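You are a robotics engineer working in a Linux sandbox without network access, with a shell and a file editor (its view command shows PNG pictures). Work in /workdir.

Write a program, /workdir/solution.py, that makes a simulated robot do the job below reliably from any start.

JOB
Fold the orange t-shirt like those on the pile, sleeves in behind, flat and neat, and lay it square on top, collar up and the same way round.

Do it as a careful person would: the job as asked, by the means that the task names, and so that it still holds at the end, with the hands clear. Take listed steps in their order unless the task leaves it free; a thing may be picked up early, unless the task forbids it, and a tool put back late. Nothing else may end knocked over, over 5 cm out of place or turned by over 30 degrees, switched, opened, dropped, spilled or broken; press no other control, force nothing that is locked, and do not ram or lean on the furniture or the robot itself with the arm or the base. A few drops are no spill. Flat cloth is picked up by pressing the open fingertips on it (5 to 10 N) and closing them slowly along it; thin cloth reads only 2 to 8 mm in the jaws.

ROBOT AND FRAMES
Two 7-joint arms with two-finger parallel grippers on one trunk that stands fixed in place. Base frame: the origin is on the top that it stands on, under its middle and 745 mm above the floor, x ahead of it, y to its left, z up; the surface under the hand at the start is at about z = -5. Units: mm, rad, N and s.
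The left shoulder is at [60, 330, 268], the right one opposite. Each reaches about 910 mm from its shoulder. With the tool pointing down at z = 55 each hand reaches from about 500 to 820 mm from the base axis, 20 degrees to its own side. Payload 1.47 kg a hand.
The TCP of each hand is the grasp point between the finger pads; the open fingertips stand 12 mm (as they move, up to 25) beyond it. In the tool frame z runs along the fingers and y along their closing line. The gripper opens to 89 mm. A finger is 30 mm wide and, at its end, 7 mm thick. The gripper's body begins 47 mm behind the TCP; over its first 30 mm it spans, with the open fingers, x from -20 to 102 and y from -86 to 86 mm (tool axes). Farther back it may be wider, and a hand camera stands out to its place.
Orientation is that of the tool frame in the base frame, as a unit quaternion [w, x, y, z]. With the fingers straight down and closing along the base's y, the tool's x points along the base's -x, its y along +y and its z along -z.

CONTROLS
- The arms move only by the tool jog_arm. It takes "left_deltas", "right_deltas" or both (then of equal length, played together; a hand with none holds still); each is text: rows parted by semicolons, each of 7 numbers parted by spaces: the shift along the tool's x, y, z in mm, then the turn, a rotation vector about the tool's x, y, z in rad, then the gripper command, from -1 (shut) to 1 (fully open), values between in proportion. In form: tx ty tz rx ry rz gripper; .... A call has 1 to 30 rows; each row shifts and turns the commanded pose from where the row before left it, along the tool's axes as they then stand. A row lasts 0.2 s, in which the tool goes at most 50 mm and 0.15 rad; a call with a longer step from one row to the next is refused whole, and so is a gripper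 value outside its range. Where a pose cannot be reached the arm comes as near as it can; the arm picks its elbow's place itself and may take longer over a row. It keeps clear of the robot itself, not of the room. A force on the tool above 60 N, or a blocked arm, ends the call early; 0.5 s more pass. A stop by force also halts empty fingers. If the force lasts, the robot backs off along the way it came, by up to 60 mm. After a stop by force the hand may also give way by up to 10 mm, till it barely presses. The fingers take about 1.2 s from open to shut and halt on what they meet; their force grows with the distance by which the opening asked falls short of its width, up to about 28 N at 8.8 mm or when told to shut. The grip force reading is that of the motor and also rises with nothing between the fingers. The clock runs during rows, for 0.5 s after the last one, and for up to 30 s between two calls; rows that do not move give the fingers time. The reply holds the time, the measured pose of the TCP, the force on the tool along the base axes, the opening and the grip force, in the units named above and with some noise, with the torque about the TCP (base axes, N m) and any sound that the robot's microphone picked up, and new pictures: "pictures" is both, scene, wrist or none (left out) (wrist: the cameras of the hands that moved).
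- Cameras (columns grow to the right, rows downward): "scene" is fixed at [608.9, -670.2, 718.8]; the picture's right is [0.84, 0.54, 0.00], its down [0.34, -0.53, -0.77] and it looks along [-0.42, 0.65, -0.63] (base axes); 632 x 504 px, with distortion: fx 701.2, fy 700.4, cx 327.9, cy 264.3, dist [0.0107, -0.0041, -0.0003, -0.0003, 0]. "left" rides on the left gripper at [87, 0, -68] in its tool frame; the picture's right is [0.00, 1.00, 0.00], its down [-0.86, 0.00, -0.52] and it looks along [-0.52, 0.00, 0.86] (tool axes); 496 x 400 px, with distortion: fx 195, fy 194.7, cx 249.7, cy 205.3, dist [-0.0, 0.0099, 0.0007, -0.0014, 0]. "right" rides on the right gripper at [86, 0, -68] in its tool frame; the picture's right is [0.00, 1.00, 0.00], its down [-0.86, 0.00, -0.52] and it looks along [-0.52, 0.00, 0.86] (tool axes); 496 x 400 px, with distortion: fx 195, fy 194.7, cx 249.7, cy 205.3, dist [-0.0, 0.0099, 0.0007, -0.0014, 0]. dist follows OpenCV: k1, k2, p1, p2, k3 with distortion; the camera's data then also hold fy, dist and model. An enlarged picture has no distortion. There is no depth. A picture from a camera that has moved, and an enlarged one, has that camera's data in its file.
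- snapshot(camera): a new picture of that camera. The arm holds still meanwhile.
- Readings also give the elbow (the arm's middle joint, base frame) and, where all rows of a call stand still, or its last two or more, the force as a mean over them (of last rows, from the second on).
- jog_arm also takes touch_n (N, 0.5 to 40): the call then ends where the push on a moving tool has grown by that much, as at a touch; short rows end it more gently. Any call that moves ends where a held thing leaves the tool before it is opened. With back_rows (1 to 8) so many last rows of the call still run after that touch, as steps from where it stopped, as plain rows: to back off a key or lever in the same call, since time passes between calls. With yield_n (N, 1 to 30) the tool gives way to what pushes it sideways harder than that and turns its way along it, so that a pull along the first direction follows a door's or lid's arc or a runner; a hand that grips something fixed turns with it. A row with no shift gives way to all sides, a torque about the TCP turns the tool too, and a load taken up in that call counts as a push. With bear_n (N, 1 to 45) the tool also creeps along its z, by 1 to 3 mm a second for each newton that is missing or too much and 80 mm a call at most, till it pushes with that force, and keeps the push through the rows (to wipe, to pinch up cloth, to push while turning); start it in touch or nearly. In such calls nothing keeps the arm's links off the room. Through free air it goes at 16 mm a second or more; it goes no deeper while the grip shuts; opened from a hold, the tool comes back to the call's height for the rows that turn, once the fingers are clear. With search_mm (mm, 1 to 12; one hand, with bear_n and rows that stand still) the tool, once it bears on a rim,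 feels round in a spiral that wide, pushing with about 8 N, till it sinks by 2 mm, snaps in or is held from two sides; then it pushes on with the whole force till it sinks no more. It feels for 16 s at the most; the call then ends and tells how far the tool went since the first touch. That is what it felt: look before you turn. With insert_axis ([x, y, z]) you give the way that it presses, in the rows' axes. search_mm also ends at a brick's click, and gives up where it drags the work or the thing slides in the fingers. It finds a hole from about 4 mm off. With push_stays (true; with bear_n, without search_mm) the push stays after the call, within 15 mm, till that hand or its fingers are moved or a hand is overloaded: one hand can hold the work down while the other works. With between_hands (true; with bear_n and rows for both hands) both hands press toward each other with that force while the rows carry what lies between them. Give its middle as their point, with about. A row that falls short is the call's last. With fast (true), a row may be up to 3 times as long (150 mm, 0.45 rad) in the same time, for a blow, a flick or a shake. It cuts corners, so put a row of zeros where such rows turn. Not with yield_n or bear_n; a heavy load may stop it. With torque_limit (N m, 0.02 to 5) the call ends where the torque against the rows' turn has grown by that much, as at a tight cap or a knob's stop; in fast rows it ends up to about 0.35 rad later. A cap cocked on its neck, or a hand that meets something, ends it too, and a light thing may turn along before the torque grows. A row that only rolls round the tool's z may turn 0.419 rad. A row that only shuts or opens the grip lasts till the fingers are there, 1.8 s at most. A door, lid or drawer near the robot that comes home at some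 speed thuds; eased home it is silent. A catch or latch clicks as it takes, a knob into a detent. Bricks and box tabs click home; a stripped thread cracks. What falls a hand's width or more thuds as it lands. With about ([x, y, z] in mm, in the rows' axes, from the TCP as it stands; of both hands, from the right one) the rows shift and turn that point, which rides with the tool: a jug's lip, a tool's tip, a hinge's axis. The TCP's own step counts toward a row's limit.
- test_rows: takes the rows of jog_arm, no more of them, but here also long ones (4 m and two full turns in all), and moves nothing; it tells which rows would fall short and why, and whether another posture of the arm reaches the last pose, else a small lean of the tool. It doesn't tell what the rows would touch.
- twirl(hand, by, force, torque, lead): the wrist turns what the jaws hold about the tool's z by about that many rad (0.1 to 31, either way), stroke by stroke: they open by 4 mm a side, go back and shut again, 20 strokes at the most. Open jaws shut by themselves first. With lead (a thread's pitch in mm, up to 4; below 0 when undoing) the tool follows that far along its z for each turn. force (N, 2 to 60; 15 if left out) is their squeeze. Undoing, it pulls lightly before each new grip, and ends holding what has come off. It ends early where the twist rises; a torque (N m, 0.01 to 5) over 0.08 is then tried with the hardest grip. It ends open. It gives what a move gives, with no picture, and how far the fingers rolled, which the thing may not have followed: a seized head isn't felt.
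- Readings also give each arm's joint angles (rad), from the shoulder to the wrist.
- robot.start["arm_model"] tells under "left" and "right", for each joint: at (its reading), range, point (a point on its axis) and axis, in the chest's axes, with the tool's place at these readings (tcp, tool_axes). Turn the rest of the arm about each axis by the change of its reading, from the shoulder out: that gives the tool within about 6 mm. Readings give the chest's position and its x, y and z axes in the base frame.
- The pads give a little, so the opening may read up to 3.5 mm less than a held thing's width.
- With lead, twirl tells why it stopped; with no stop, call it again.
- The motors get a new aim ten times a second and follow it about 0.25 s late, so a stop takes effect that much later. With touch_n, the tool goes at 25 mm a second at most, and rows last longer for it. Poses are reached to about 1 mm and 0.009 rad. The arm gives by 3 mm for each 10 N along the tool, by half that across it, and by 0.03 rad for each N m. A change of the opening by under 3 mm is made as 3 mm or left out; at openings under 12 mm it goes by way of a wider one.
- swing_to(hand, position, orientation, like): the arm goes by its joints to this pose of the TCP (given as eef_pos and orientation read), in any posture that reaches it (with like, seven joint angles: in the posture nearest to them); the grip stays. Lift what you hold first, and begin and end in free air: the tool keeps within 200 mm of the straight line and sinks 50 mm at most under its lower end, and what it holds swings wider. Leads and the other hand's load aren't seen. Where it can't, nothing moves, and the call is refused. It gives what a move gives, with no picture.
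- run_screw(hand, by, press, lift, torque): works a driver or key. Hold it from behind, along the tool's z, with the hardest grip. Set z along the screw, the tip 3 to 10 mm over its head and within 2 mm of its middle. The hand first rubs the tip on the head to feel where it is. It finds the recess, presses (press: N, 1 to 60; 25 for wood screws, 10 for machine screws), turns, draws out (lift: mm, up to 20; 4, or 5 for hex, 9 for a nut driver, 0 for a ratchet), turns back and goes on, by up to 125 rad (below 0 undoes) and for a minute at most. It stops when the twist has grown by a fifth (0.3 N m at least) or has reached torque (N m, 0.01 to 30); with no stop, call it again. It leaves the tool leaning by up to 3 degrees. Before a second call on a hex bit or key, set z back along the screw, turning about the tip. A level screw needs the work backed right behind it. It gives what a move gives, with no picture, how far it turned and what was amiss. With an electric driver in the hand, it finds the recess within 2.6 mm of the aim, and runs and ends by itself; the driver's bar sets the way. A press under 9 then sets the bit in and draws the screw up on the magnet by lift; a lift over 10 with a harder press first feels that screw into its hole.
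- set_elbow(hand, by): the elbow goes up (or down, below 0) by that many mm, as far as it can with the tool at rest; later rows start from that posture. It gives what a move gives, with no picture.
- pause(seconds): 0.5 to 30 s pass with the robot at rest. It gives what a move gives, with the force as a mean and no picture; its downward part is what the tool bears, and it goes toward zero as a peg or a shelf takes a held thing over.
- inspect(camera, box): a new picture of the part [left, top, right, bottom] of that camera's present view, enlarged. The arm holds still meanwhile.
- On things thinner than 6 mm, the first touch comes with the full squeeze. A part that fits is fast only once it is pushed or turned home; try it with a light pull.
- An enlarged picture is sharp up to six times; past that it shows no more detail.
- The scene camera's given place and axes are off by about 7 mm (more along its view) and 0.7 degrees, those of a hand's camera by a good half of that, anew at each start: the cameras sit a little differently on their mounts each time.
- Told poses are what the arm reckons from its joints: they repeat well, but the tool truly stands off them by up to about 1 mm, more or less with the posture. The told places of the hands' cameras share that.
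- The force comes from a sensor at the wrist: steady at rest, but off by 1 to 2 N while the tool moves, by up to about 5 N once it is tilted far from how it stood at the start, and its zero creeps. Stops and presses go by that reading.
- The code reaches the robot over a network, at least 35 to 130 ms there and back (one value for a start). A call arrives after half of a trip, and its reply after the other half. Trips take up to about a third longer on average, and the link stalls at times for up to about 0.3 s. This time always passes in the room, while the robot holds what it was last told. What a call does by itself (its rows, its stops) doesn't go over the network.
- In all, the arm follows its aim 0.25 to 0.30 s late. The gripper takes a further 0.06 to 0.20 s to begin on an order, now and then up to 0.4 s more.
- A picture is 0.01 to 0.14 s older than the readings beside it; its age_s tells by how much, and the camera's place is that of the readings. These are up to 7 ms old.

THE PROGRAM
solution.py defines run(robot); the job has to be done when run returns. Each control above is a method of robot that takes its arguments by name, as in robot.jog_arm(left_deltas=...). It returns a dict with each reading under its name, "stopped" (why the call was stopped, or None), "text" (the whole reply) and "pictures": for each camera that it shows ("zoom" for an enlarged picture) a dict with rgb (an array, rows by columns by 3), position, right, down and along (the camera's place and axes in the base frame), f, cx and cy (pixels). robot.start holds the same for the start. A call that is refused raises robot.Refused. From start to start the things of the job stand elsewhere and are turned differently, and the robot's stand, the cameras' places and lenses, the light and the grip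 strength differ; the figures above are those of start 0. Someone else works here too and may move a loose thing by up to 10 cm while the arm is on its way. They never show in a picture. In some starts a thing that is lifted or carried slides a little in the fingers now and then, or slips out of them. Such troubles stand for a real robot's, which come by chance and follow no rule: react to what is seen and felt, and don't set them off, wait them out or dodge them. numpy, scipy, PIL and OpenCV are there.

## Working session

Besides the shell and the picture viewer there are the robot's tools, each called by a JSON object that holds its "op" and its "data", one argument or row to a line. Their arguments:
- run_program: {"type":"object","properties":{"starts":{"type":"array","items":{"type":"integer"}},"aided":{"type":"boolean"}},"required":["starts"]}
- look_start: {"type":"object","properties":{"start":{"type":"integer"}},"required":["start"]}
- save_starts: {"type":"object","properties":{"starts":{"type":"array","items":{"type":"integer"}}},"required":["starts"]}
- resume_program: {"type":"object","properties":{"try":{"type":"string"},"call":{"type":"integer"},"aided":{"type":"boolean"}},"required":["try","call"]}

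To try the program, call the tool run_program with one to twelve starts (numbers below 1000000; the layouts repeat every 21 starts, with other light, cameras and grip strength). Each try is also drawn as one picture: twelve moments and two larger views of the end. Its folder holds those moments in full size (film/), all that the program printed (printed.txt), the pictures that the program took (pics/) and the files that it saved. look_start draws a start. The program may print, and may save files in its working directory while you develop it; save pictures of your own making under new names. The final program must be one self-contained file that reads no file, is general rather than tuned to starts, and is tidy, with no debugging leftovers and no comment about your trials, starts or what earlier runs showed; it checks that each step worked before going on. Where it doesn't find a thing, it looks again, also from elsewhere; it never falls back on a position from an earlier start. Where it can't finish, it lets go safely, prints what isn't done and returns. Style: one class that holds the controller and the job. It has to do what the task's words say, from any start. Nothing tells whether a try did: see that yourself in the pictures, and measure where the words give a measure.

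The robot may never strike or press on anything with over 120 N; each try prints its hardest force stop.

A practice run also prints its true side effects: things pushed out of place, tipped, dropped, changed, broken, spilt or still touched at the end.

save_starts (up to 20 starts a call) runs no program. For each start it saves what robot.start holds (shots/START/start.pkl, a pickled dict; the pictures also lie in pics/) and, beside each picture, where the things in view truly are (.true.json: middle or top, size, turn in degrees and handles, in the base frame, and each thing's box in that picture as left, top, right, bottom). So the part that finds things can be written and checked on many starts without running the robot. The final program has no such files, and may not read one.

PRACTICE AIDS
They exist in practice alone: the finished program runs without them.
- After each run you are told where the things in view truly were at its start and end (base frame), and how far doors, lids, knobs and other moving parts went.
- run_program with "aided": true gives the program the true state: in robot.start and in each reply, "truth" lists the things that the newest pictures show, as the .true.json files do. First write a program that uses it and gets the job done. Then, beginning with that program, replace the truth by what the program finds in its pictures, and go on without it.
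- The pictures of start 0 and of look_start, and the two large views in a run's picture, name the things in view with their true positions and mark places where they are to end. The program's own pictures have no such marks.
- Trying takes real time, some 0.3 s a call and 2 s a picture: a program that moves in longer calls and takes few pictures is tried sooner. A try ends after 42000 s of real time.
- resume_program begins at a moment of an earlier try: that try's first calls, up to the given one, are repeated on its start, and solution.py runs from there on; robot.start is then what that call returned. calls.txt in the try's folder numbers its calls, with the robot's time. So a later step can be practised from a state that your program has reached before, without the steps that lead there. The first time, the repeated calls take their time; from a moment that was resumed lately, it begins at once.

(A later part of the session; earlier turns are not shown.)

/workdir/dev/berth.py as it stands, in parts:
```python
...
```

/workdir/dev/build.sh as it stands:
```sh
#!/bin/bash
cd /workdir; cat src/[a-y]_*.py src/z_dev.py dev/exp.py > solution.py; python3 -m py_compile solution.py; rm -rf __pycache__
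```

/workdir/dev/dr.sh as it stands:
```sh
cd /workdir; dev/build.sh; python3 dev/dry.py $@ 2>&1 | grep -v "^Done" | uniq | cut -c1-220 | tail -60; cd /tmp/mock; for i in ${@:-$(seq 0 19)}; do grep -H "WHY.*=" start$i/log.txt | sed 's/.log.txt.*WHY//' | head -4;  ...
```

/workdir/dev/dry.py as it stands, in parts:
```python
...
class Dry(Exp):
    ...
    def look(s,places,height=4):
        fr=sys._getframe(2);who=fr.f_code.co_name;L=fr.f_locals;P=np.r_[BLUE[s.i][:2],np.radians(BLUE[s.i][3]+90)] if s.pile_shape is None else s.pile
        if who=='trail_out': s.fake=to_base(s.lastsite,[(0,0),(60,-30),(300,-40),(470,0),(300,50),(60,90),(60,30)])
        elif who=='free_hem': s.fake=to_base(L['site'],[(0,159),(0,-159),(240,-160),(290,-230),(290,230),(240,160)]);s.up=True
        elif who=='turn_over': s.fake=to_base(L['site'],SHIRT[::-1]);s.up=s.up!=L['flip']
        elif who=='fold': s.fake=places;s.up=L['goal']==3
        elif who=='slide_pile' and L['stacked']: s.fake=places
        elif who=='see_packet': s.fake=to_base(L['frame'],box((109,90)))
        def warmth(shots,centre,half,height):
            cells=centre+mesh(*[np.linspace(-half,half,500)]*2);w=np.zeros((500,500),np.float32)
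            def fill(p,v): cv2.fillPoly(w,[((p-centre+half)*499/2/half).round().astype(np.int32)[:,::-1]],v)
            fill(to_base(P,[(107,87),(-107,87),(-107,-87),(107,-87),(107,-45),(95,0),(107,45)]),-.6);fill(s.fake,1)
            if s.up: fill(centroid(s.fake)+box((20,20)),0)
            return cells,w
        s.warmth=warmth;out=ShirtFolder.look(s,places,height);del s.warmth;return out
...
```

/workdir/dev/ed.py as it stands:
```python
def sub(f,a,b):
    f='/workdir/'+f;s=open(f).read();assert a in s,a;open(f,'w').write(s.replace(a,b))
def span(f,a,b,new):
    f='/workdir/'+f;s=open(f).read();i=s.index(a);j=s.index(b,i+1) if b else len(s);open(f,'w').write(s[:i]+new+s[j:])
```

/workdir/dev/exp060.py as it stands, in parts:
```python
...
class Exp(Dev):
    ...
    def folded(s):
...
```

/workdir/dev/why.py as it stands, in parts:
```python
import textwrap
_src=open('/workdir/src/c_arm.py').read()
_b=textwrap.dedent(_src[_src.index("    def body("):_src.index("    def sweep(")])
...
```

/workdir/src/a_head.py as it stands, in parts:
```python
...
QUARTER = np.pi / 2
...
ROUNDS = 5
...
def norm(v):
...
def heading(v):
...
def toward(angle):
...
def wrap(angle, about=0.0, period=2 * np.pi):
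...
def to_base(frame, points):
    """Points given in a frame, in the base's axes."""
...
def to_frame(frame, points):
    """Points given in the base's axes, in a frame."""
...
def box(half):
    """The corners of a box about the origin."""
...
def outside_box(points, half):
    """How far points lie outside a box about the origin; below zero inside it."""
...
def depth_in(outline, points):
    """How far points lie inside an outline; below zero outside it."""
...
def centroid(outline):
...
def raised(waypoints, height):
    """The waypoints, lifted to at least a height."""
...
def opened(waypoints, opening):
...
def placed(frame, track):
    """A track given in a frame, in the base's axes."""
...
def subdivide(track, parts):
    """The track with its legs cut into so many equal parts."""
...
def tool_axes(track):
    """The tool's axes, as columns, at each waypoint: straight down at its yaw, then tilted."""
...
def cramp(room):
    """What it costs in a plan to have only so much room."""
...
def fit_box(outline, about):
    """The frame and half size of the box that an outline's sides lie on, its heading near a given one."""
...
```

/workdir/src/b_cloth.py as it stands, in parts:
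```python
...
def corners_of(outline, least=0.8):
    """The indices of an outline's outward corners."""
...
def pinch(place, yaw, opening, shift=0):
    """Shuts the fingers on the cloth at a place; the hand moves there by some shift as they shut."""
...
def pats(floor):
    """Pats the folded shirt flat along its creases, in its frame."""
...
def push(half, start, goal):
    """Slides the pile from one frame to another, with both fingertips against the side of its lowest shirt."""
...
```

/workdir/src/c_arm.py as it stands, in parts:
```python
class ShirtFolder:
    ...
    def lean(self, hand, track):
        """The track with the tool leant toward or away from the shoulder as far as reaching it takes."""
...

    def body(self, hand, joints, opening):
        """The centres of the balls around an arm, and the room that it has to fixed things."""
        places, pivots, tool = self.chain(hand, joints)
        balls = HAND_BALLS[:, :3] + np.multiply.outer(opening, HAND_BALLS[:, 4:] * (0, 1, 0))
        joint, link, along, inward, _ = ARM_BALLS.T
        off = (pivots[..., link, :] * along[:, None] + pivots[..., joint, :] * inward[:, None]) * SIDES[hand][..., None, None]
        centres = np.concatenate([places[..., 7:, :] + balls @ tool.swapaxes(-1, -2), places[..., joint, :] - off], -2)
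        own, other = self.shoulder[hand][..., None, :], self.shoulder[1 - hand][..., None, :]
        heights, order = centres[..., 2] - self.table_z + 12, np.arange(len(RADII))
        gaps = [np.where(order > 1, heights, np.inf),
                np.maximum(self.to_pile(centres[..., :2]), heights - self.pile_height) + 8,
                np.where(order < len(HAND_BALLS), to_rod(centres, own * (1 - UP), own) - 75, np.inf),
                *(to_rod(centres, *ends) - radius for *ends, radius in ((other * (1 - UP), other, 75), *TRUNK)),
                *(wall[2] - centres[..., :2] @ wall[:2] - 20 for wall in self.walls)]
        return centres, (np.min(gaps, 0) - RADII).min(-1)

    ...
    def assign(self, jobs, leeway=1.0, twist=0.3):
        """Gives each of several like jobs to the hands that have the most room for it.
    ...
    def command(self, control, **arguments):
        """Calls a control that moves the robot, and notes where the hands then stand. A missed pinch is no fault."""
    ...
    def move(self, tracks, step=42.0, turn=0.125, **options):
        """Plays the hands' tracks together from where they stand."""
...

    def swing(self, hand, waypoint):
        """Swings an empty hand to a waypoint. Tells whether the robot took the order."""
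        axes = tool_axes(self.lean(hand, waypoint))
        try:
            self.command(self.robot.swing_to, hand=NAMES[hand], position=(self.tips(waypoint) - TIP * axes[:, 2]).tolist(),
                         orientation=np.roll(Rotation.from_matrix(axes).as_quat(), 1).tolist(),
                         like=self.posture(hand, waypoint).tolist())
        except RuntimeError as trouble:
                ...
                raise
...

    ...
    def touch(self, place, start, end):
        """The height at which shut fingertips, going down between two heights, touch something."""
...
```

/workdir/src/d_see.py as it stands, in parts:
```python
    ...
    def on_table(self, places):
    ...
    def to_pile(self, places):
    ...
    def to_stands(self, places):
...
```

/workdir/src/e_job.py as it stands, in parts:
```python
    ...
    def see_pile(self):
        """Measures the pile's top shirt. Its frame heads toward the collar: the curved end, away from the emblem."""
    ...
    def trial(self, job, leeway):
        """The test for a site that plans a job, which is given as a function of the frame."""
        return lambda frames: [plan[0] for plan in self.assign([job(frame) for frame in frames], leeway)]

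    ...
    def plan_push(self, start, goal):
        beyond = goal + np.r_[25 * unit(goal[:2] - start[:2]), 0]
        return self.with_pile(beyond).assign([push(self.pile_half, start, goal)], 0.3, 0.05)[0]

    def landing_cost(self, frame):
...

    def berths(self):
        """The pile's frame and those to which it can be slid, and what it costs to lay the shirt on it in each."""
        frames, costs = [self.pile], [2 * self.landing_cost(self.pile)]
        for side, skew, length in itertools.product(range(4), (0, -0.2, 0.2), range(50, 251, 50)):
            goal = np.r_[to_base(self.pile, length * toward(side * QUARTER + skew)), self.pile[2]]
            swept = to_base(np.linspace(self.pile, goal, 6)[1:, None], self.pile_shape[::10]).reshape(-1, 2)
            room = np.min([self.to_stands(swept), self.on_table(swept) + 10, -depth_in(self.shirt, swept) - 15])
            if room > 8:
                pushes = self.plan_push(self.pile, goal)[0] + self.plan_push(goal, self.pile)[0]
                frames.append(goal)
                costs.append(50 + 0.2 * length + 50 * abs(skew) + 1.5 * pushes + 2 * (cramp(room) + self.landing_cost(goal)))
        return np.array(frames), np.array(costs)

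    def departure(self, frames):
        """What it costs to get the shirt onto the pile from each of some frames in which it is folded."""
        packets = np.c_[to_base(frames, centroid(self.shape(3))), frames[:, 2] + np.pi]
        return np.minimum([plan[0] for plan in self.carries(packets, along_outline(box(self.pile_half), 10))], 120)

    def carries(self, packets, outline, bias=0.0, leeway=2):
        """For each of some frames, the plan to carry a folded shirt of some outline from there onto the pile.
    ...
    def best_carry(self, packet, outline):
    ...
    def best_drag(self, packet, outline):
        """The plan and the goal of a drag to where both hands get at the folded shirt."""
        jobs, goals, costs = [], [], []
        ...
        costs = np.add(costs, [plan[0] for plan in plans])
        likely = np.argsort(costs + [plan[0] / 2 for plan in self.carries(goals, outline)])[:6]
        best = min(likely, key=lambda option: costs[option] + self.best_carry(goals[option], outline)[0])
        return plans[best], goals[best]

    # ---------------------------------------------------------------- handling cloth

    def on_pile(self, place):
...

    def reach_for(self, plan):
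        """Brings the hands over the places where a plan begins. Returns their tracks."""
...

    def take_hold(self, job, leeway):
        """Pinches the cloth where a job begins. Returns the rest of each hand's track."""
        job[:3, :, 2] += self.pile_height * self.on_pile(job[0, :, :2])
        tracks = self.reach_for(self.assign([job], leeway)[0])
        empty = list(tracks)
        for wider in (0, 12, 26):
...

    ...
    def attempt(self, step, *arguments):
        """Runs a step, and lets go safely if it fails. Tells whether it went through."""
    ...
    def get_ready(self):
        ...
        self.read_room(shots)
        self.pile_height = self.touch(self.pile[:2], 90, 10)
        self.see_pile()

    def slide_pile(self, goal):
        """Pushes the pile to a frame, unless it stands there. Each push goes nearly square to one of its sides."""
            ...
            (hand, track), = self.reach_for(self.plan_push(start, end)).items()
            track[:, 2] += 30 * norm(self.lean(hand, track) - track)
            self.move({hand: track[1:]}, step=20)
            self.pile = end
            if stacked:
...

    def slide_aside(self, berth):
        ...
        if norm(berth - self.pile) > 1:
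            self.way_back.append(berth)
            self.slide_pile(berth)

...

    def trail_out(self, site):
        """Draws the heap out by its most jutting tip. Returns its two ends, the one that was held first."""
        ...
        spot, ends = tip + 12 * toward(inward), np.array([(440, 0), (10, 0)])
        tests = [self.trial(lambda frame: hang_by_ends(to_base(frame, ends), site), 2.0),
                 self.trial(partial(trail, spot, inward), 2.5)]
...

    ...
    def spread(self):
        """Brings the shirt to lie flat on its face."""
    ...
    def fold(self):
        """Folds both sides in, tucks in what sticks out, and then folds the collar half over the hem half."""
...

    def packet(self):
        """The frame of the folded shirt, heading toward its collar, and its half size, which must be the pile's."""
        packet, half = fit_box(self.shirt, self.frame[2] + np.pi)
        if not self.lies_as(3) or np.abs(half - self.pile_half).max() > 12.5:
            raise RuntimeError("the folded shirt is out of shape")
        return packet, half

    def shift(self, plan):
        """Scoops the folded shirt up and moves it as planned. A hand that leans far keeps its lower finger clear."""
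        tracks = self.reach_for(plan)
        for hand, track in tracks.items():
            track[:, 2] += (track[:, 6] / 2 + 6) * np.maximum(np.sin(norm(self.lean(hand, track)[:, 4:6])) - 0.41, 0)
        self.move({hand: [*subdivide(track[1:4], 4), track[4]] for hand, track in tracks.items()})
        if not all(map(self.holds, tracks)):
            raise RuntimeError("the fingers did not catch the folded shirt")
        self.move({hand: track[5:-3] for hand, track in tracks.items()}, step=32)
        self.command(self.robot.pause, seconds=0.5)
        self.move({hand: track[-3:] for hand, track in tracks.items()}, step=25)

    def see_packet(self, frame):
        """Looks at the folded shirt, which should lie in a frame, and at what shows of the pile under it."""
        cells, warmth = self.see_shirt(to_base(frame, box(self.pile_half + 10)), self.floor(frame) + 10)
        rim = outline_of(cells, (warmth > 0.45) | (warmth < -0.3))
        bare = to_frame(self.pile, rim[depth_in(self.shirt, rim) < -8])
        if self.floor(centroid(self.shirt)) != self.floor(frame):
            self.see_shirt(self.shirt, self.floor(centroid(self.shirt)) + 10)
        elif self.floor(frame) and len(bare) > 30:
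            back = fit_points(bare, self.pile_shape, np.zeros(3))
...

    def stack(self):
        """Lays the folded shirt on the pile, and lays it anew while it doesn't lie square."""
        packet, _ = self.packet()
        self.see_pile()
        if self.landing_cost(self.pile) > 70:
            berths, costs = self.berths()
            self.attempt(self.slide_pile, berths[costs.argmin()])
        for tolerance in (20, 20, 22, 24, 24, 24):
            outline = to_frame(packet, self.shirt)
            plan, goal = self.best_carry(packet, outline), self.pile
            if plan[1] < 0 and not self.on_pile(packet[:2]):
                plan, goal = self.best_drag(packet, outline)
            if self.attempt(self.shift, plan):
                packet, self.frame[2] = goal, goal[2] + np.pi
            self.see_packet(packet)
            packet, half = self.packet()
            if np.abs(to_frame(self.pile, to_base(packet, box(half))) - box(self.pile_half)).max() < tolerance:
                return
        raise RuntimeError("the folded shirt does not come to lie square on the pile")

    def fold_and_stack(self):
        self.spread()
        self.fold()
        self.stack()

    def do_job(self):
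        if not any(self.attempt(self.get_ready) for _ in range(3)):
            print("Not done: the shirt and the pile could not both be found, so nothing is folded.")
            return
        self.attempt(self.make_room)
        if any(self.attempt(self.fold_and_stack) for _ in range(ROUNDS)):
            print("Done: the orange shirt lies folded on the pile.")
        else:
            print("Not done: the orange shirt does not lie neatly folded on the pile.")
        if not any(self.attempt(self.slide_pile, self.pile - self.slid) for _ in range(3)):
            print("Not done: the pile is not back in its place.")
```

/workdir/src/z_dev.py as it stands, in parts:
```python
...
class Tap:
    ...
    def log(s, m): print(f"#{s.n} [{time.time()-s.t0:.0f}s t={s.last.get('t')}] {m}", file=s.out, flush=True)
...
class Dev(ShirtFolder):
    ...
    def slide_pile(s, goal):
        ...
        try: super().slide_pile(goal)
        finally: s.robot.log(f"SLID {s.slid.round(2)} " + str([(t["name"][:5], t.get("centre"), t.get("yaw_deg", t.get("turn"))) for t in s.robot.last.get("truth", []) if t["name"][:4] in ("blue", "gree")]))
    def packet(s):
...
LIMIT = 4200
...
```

View /workdir/dev/m.png

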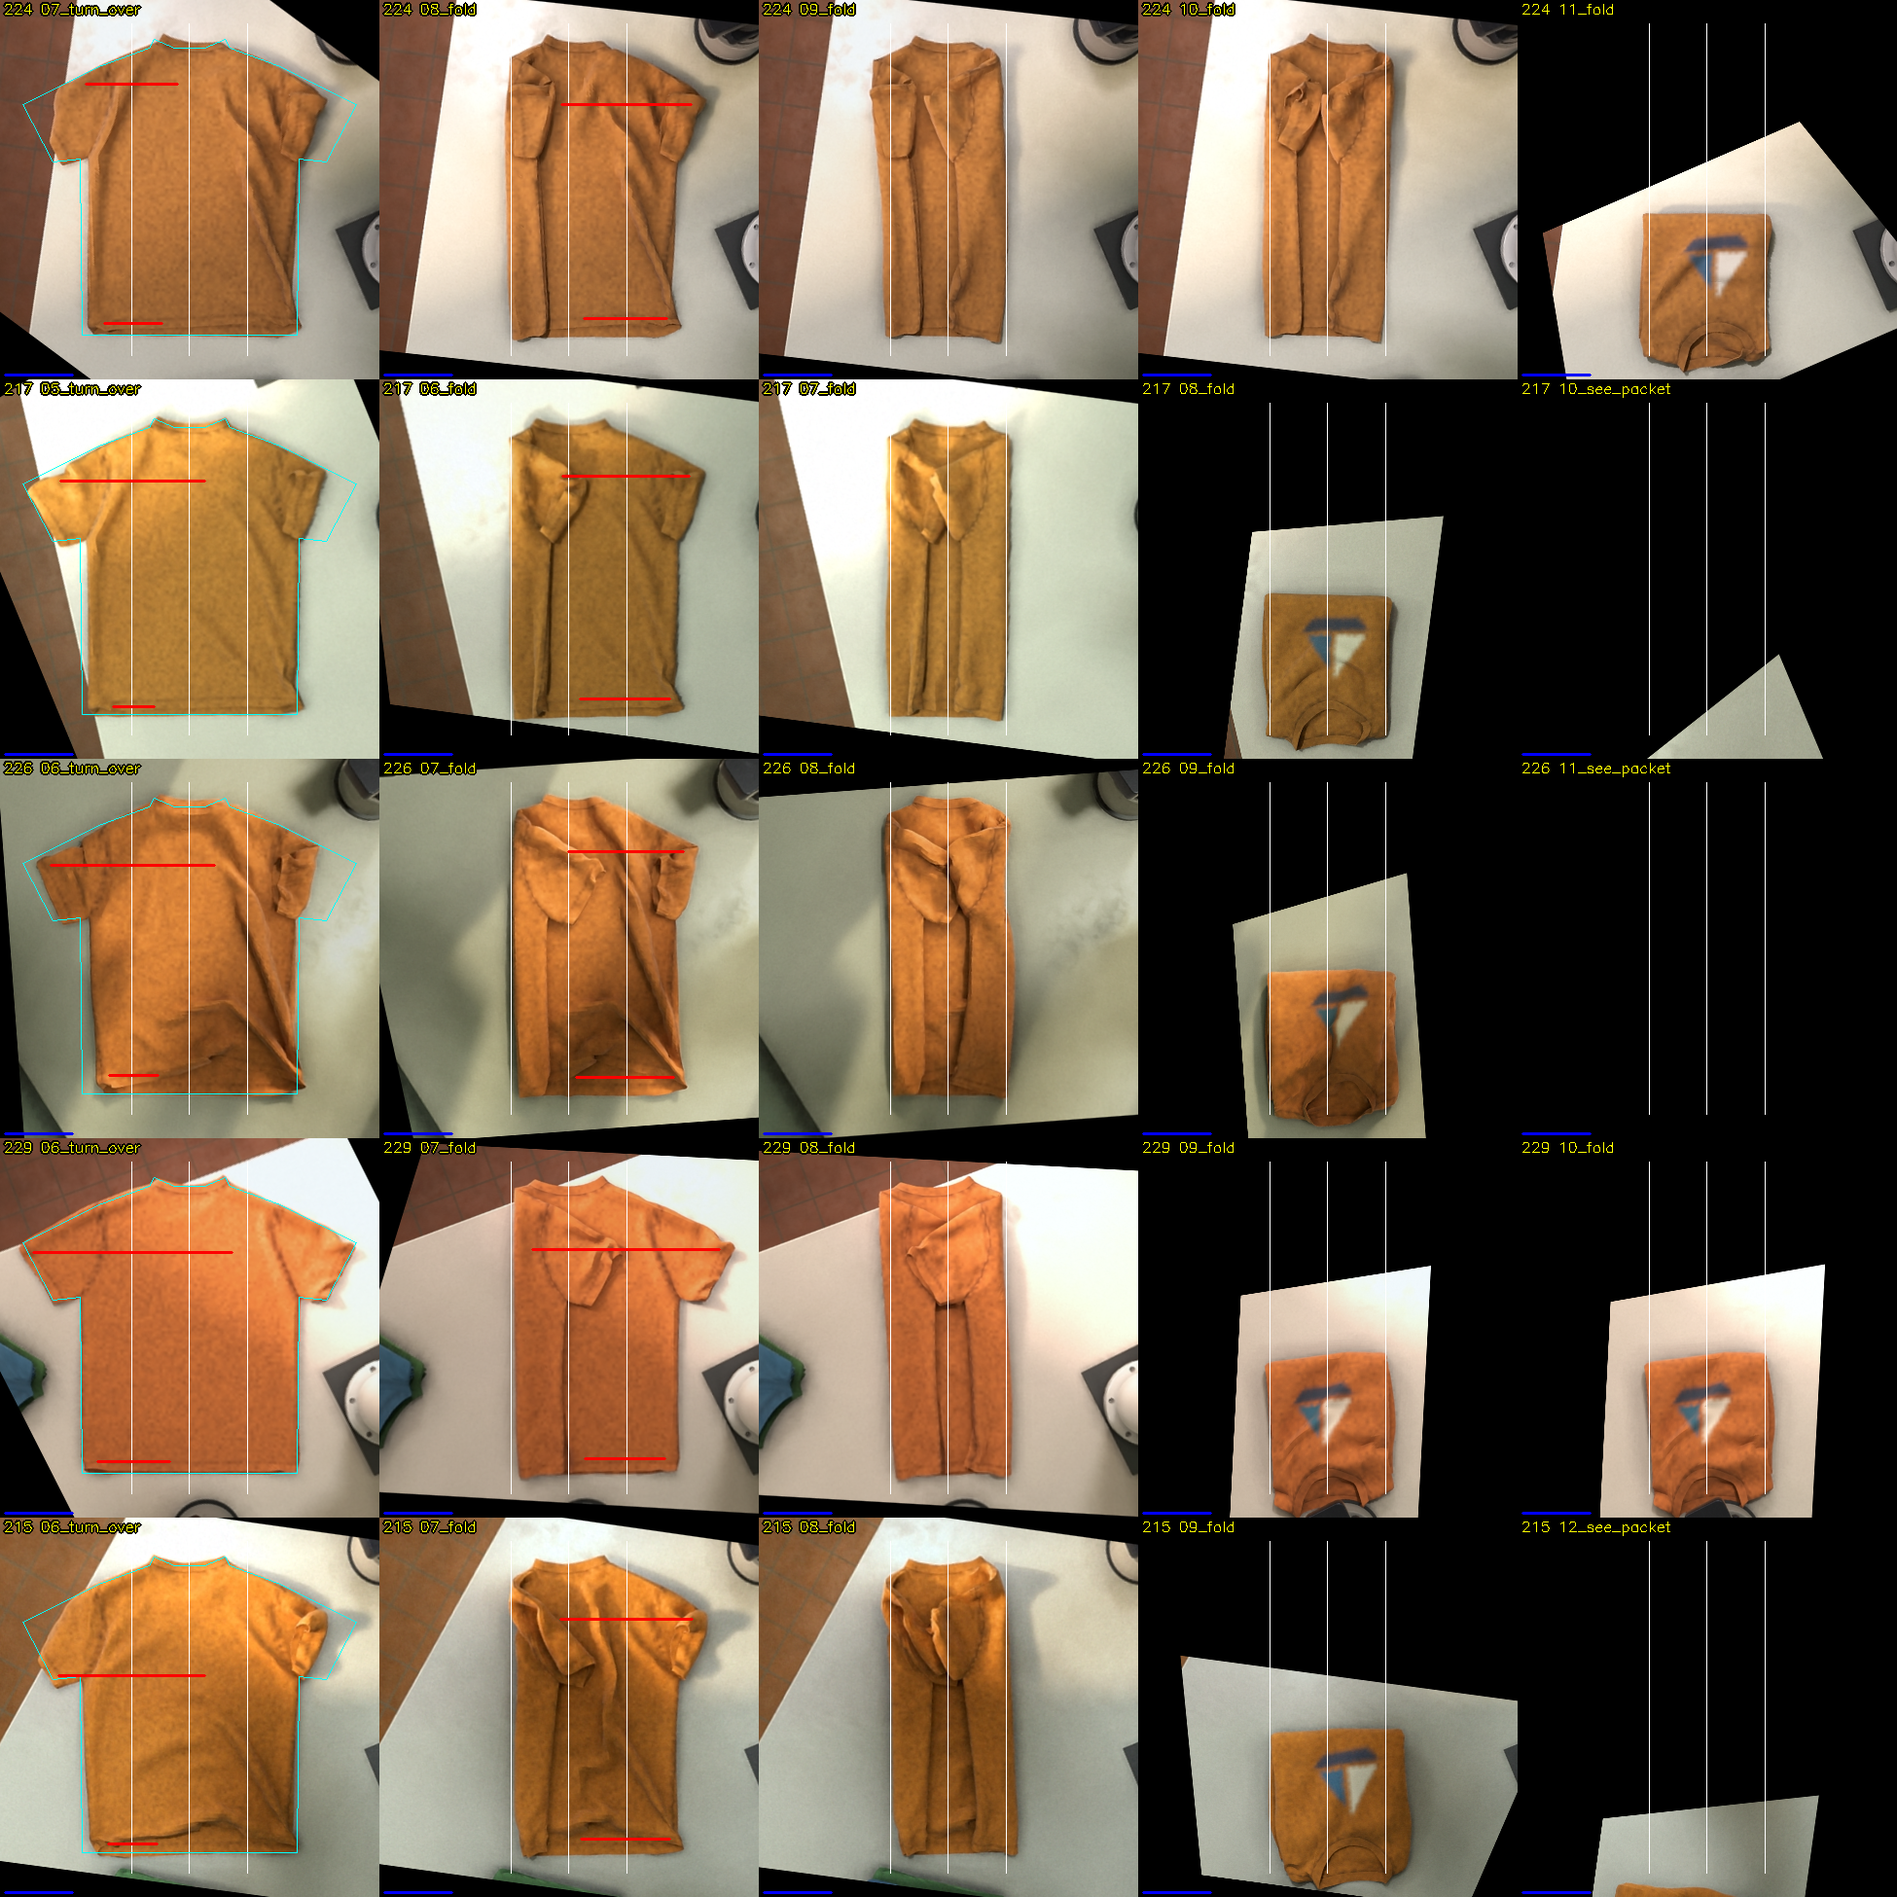

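```bash
cd /workdir && for d in runs/069_start* runs/068_start*; do echo $d $(grep -E "LIES 0 True|PACKET" $d/log.txt | head -2 | sed 's/.*LIES 0 True//; s/up=.*//; s/.*size//') $(ls $d | grep -c turn_over); done; cat > /tmp/e.py <<'E'
import sys;sys.path.insert(0,'/workdir/dev')
from ed import *
J='src/e_job.py'
sub(J,'[push(self.pile_half, start, goal)], 0.3, 0.05)[0]','[push(self.pile_half, start, goal)], 1.0, 0.02)[0]')
sub(J,'costs.append(50 + 0.2 * length','costs.append(35 + 0.2 * length')
sub(J,'''            track[:, 2] += 30 * norm(self.lean(hand, track) - track)
            self.move({hand: track[1:]}, step=20)
''','''            self.move({hand: self.kept_clear(hand, track[1:])}, step=20)
''')
sub('src/c_arm.py','''    def body(self, hand''','''    def kept_clear(self, hand, track, slope=0.0):
        """The track, raised as far as the tool's lean beyond some slope lowers one of the fingers."""
        excess = np.maximum(np.abs(tool_axes(self.lean(hand, track))[:, 2, 1]) - slope, 0)
        return raised(track, (track[:, 2] + (track[:, 6] / 2 + 6) * excess)[:, None])

    def body(self, hand''')
sub(J,'''            self.way_back.append(berth)
''','''            self.way_back.append(self.pile)
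''')
sub(J,'''        self.pile_height = self.touch(self.pile[:2], 90, 10)
        self.see_pile()
''','''        self.pile_height = self.touch(self.pile[:2], 90, 10)
        self.see_pile()
        self.way_back = [self.pile]
''')
span(J,'    def trail_out(','        tests = [self.trial(lambda frame: hang_by_ends','''    def best_tip(self):
        """The place and the inward heading of the shirt's most jutting tip that a hand gets at."""
        middle, tips = centroid(self.shirt), self.shirt[corners_of(self.shirt, 0.1)]
        inward = heading(middle - tips)
        spots = tips + np.where(self.to_pile(tips) < 15, 45, 12)[:, None] * toward(inward)
        plans = self.assign([self.footed(np.array(pinch(*grip, 28))[:, None]) for grip in zip(spots, inward)], 2.5)
        best = np.argmax(norm(tips - middle) - [cramp(plan[1] + 15) for plan in plans])
        return spots[best], inward[best]

    def trail_out(self, site):
        """Draws the heap out by a tip. Returns its two ends, the one that was held first."""
        (spot, inward), ends = self.best_tip(), np.array([(440, 0), (10, 0)])
''')
sub(J,'''        job[:3, :, 2] += self.pile_height * self.on_pile(job[0, :, :2])
        tracks = self.reach_for(self.assign([job], leeway)[0])
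''','''        tracks = self.reach_for(self.assign([self.footed(job)], leeway)[0])
''')
sub(J,'''self.assign([job(frame) for frame in frames], leeway)]''','''self.assign([self.footed(job(frame)) for frame in frames], leeway)]''')
sub(J,'''    def reach_for(self, plan):''','''    def footed(self, job):
        """A job that begins with a pinch, the pinch raised where the cloth lies on the pile."""
        job[:3, :, 2] += self.pile_height * self.on_pile(job[0, :, :2])
        return job

    def reach_for(self, plan):''')
span(J,'    def packet(','    def see_packet(','''    def packet(self):
        """The frame of the folded shirt, heading toward its collar. It must be square, and of the pile's size."""
        packet, half = fit_box(self.shirt, self.frame[2] + np.pi)
        outline = to_frame(packet, self.shirt)
        oversize = np.ptp(outline, axis=0) - np.ptp(self.pile_shape, axis=0) - 4
        jut, lack = outside_box(outline, half).max(), -depth_in(outline, self.pile_shape).min()
        if not self.face_up or np.abs(oversize).max() > 21 or jut > 15 or lack > 22:
            raise RuntimeError("the folded shirt is out of shape")
        self.frame[2] = packet[2] - np.pi
        return packet

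    def shift(self, plan):
        """Scoops the folded shirt up, moves it as planned, and leaves once the fingers have opened."""
        tracks = {hand: self.kept_clear(hand, track, 0.41) for hand, track in self.reach_for(plan).items()}
        self.move({hand: [*subdivide(track[1:4], 4), track[4]] for hand, track in tracks.items()})
        if not all(map(self.holds, tracks)):
            raise RuntimeError("the fingers did not catch the folded shirt")
        self.move({hand: track[5:-3] for hand, track in tracks.items()}, step=32)
        self.command(self.robot.pause, seconds=0.5)
        self.move({hand: track[-3:] for hand, track in tracks.items()}, step=25)

    def pat(self):
        """Pats the folded shirt flat on the pile."""
        (hand, track), = self.reach_for(self.assign([placed(self.pile, pats(self.pile_height))], 1.0)[0]).items()
        self.move({hand: self.kept_clear(hand, track)}, step=20)

''')
span(J,'    def stack(',None,'''    def stack(self):
        """Lays the folded shirt on the pile and pats it flat, and lays it anew while it doesn't lie square."""
        packet = self.packet()
        self.see_pile()
        if self.landing_cost(self.pile) > 35:
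            berths, costs = self.berths()
            self.attempt(self.slide_aside, berths[costs.argmin()])
        for patience in range(6):
            outline = to_frame(packet, self.shirt)
            plan, goal = self.best_carry(packet, outline), self.pile
            if (plan[1] < 0 or plan[0] > 50 * (1 + patience)) and not self.on_pile(packet[:2]):
                cost, detour, stop = self.best_drag(packet, outline)
                if cost < plan[0] or plan[1] < -8:
                    plan, goal = detour, stop
            if self.attempt(self.shift, plan):
                packet, self.frame[2] = goal, goal[2] + np.pi
            self.see_packet(packet)
            if self.on_pile(centroid(self.shirt)) and self.attempt(self.pat):
                self.see_packet(self.pile)
            packet, outline = self.packet(), to_frame(self.pile, self.shirt)
            off = np.abs([extreme(outline, 0) - extreme(self.pile_shape, 0) for extreme in (np.min, np.max)]).max()
            if off < 22 and abs(wrap(packet[2] - self.pile[2])) < 0.15:
                return
        raise RuntimeError("the folded shirt does not come to lie square on the pile")

    def fold_and_stack(self):
        self.spread()
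        self.fold()
        self.stack()

    def do_job(self):
        if not any(self.attempt(self.get_ready) for _ in range(3)):
            print("Not done: the shirt and the pile could not both be found, so nothing is folded.")
            return
        self.attempt(self.make_room)
        stacked = any(self.attempt(self.fold_and_stack) for _ in range(ROUNDS))
        for frame in reversed(self.way_back):
            any(self.attempt(self.slide_pile, frame) for _ in range(2))
        if norm(self.pile[:2] - self.way_back[0][:2]) > 45:
            print("Not done: the pile is not back in its place.")
        if stacked:
            print("The orange shirt lies folded on the pile.")
        else:
            print("Not done: the orange shirt does not lie neatly folded on the pile.")
''')
sub(J,'''        """The plan and the goal of a drag to where both hands get at the folded shirt."""''','''        """The best drag to where both hands get at the folded shirt: its cost with the carry's, its plan and goal."""''')
span(J,"        best = min(likely, key","    # ---------------------------------------------------------------- handling",'''        cost, best = min((costs[option] + self.best_carry(goals[option], outline)[0], option) for option in likely)
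        return cost, plans[best], goals[best]

''')
sub(J,"self.carries(goals, outline)])[:6]","self.carries(goals, outline)])[:5]")
Z='src/z_dev.py'
span(Z,'        finally: s.robot.log(f"SLID','    def swing(','''        finally: s.robot.log(f"SLID {(s.pile - goal).round(2)}")
    def packet(s):
        p, h = fit_box(s.shirt, s.frame[2] + np.pi); q, o, ps = to_frame(p, s.shirt), to_frame(s.pile, s.shirt), s.pile_shape
        s.robot.log(f"PACKET {to_frame(s.pile, p[:2]).round()} {wrap(p[2] - s.pile[2]):.2f} over {(np.ptp(q, axis=0) - np.ptp(ps, axis=0)).round()} jut {outside_box(q, h).max():.0f} lack {-depth_in(q, ps).min():.0f} edges {np.r_[o.max(0) - ps.max(0), o.min(0) - ps.min(0)].round()}")
        return super().packet()
''')
sub('dev/dry.py',"elif who=='see_packet': s.fake=to_base(L['frame'],box((109,90)))","elif who=='see_packet': s.fake=to_base(L['frame'],box((109,89)))")
open('/workdir/dev/exp.py','w').write('''RESUME = {}; ROUNDS = 2; LIMIT = 7000
class Exp(Dev):
    def vary(s, n): pass
''')
E
cp dev/exp.py dev/exp076.py; python3 /tmp/e.py; timeout 575 bash dev/dr.sh 18 1
```

```text
runs/069_start211 miss=10 sur=12 [222. 183.] of [223. 186.] 1
runs/069_start212 miss=15 sur=10 [216. 186.] of [221. 186.] 1
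runs/069_start213 miss=18 sur=14 [209. 191.] of [223. 187.] 1
runs/069_start215 miss=18 sur=12 [226. 204.] of [224. 187.] 1
runs/069_start216 miss=9 sur=7 [216. 187.] of [221. 184.] 1
runs/069_start217 miss=11 sur=8 [219. 185.] of [222. 185.] 1
runs/069_start222 miss=19 sur=8 [214. 187.] of [222. 185.] 1
runs/069_start224 miss=15 sur=12 [222. 188.] of [223. 186.] 1
runs/069_start225 miss=7 sur=10 [218. 185.] of [221. 184.] 1
runs/069_start226 miss=26 sur=12 [225. 192.] of [220. 185.] 1
runs/069_start228 miss=30 sur=9 [218. 198.] of [223. 185.] 1
runs/069_start229 miss=7 sur=10 [225. 183.] of [220. 184.] 1
runs/068_start189 miss=7 sur=9 1
runs/068_start190 miss=27 sur=8 1
runs/068_start191 miss=7 sur=7 1
runs/068_start192 miss=18 sur=13 7
runs/068_start194 miss=10 sur=24 2
runs/068_start195 miss=5 sur=8 1
runs/068_start197 miss=20 sur=12 1
runs/068_start199 miss=18 sur=9 1
runs/068_start201 2
runs/068_start203 miss=15 sur=8 1
runs/068_start205 miss=7 sur=6 1
runs/068_start207 miss=8 sur=6 1
The orange shirt lies folded on the pile.
1 t 228.4 calls 112 cpu 198 rooms 33/0 12/11 11/19 15/12 14/12 5/27 35/0 17/32 31/0 sites 158 251 80 19 274 least [ 4. 13. -6.] [16. 36. 99.]
The orange shirt lies folded on the pile.
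18 t 212.7 calls 101 cpu 224 rooms 28/0 21/2 8/19 25/5 9/17 7/34 13/70 19/3 sites 278 264 24 3 252 least [ 3. 12.  5.] [65. 19. 78.]
start18 fold_once L:lim3@18/21=7 L:lean0@11/21=7 arms8-6@0/21=11
start18 logged R:lim7@3/29=12 R:lock0@27/29=15 arms14-15@27/29=20
start1 fold_once L:other6@11/21=5 L:lean0@11/21=5 arms11-14@10/21=17
start1 logged L:wall20@28/29=17 L:lim3@27/29=19 arms3-3@14/29=19
```

```bash
cd /workdir && cat > /tmp/e.py <<'E'
import sys;sys.path.insert(0,'/workdir/dev')
from ed import *
J='src/e_job.py'
span(J,'    def berths(','    def departure(','''    def berths(self):
        """The pile's frame and those to which it can be slid, and what it costs to lay the shirt on it in each."""
        frames, costs = [self.pile], [0]
        for side, skew, length in itertools.product(range(4), (0, -0.2, 0.2), range(50, 251, 50)):
            goal = np.r_[to_base(self.pile, length * toward(side * QUARTER + skew)), self.pile[2]]
            swept = to_base(np.linspace(self.pile, goal, 6)[1:, None], self.pile_shape[::10]).reshape(-1, 2)
            room = np.min([self.to_stands(swept), self.on_table(swept) + 10, -depth_in(self.shirt, swept) - 15])
            if room < 8:
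                continue
            there, back = self.plan_push(self.pile, goal), self.plan_push(goal, self.pile)
            if min(there[1], back[1]) > 3:
                frames.append(goal)
                costs.append(35 + 0.2 * length + 50 * abs(skew) + 1.5 * (there[0] + back[0]) + 2 * cramp(room))
        return np.array(frames), np.add(costs, [3 * self.landing_cost(frame) for frame in frames])

''')
E
python3 /tmp/e.py; timeout 578 python3 dev/berth.py 18 5 12 19 3 14 10 6 2 16
```

```text
5 [  30. -147.] n=42 home 1 berth 111 site 146 dep 5 land 6 cpu 15 18 over [-221.   28.] 24/0 20/12
18 [0. 0.] n=8 home 194 berth 194 site 269 dep 51 land 64 cpu 17 19 over [-196. -204.]
12 [ -0. -50.] n=21 home 13 berth 66 site 310 dep 120 land 4 cpu 15 16 over [ 6. 26.] 25/0 18/3
19 [ -0. -50.] n=19 home 72 berth 80 site 399 dep 120 land 7 cpu 15 19 over [10. 15.] 25/0 9/13
3 [  -0. -100.] n=24 home 11 berth 59 site 241 dep 1 land 0 cpu 14 15 over [-3. 17.] 28/0 23/2
14 [   0. -100.] n=37 home 1 berth 62 site 259 dep 2 land 1 cpu 17 15 over [-60.  51.] 27/0 23/2
10 [-0.  0.] n=15 home 7 berth 7 site 220 dep 120 land 3 cpu 12 14 over [-14.  26.]
6 [ 0. 50.] n=43 home 860 berth 61 site 111 dep 3 land 5 cpu 56 18 over [-78. -93.] 21/1 24/0
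2 [98. 20.] n=29 home 845 berth 87 site 156 dep 18 land 7 cpu 42 18 over [-193.  -83.] 26/0 25/0
16 [196.  40.] n=22 home 853 berth 121 site 125 dep 17 land 10 cpu 44 20 over [ -61. -156.] 12/8 26/0
```

View /workdir/dev/m.png

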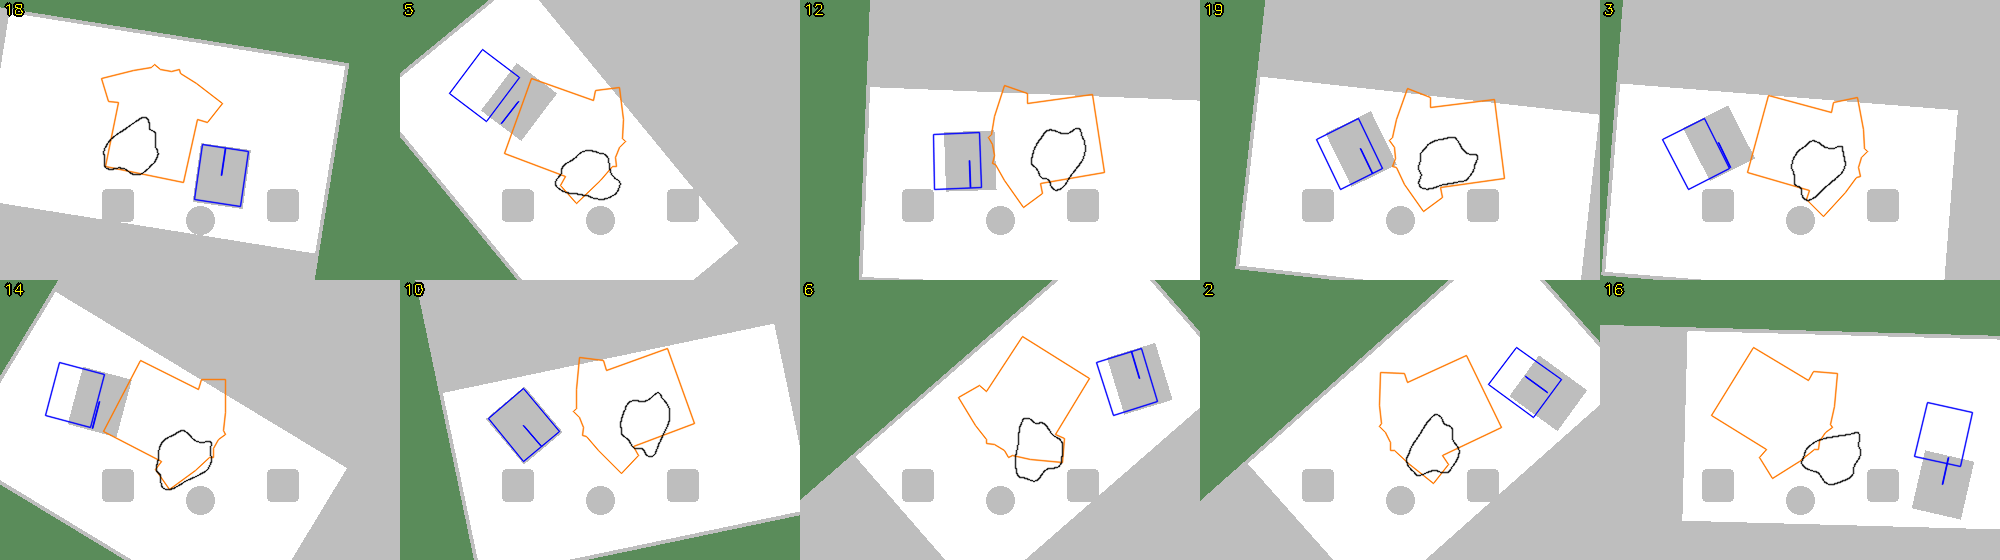

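```bash
cd /workdir && dev/build.sh && cp -r src old/src_077
```

```text
(no output)
```

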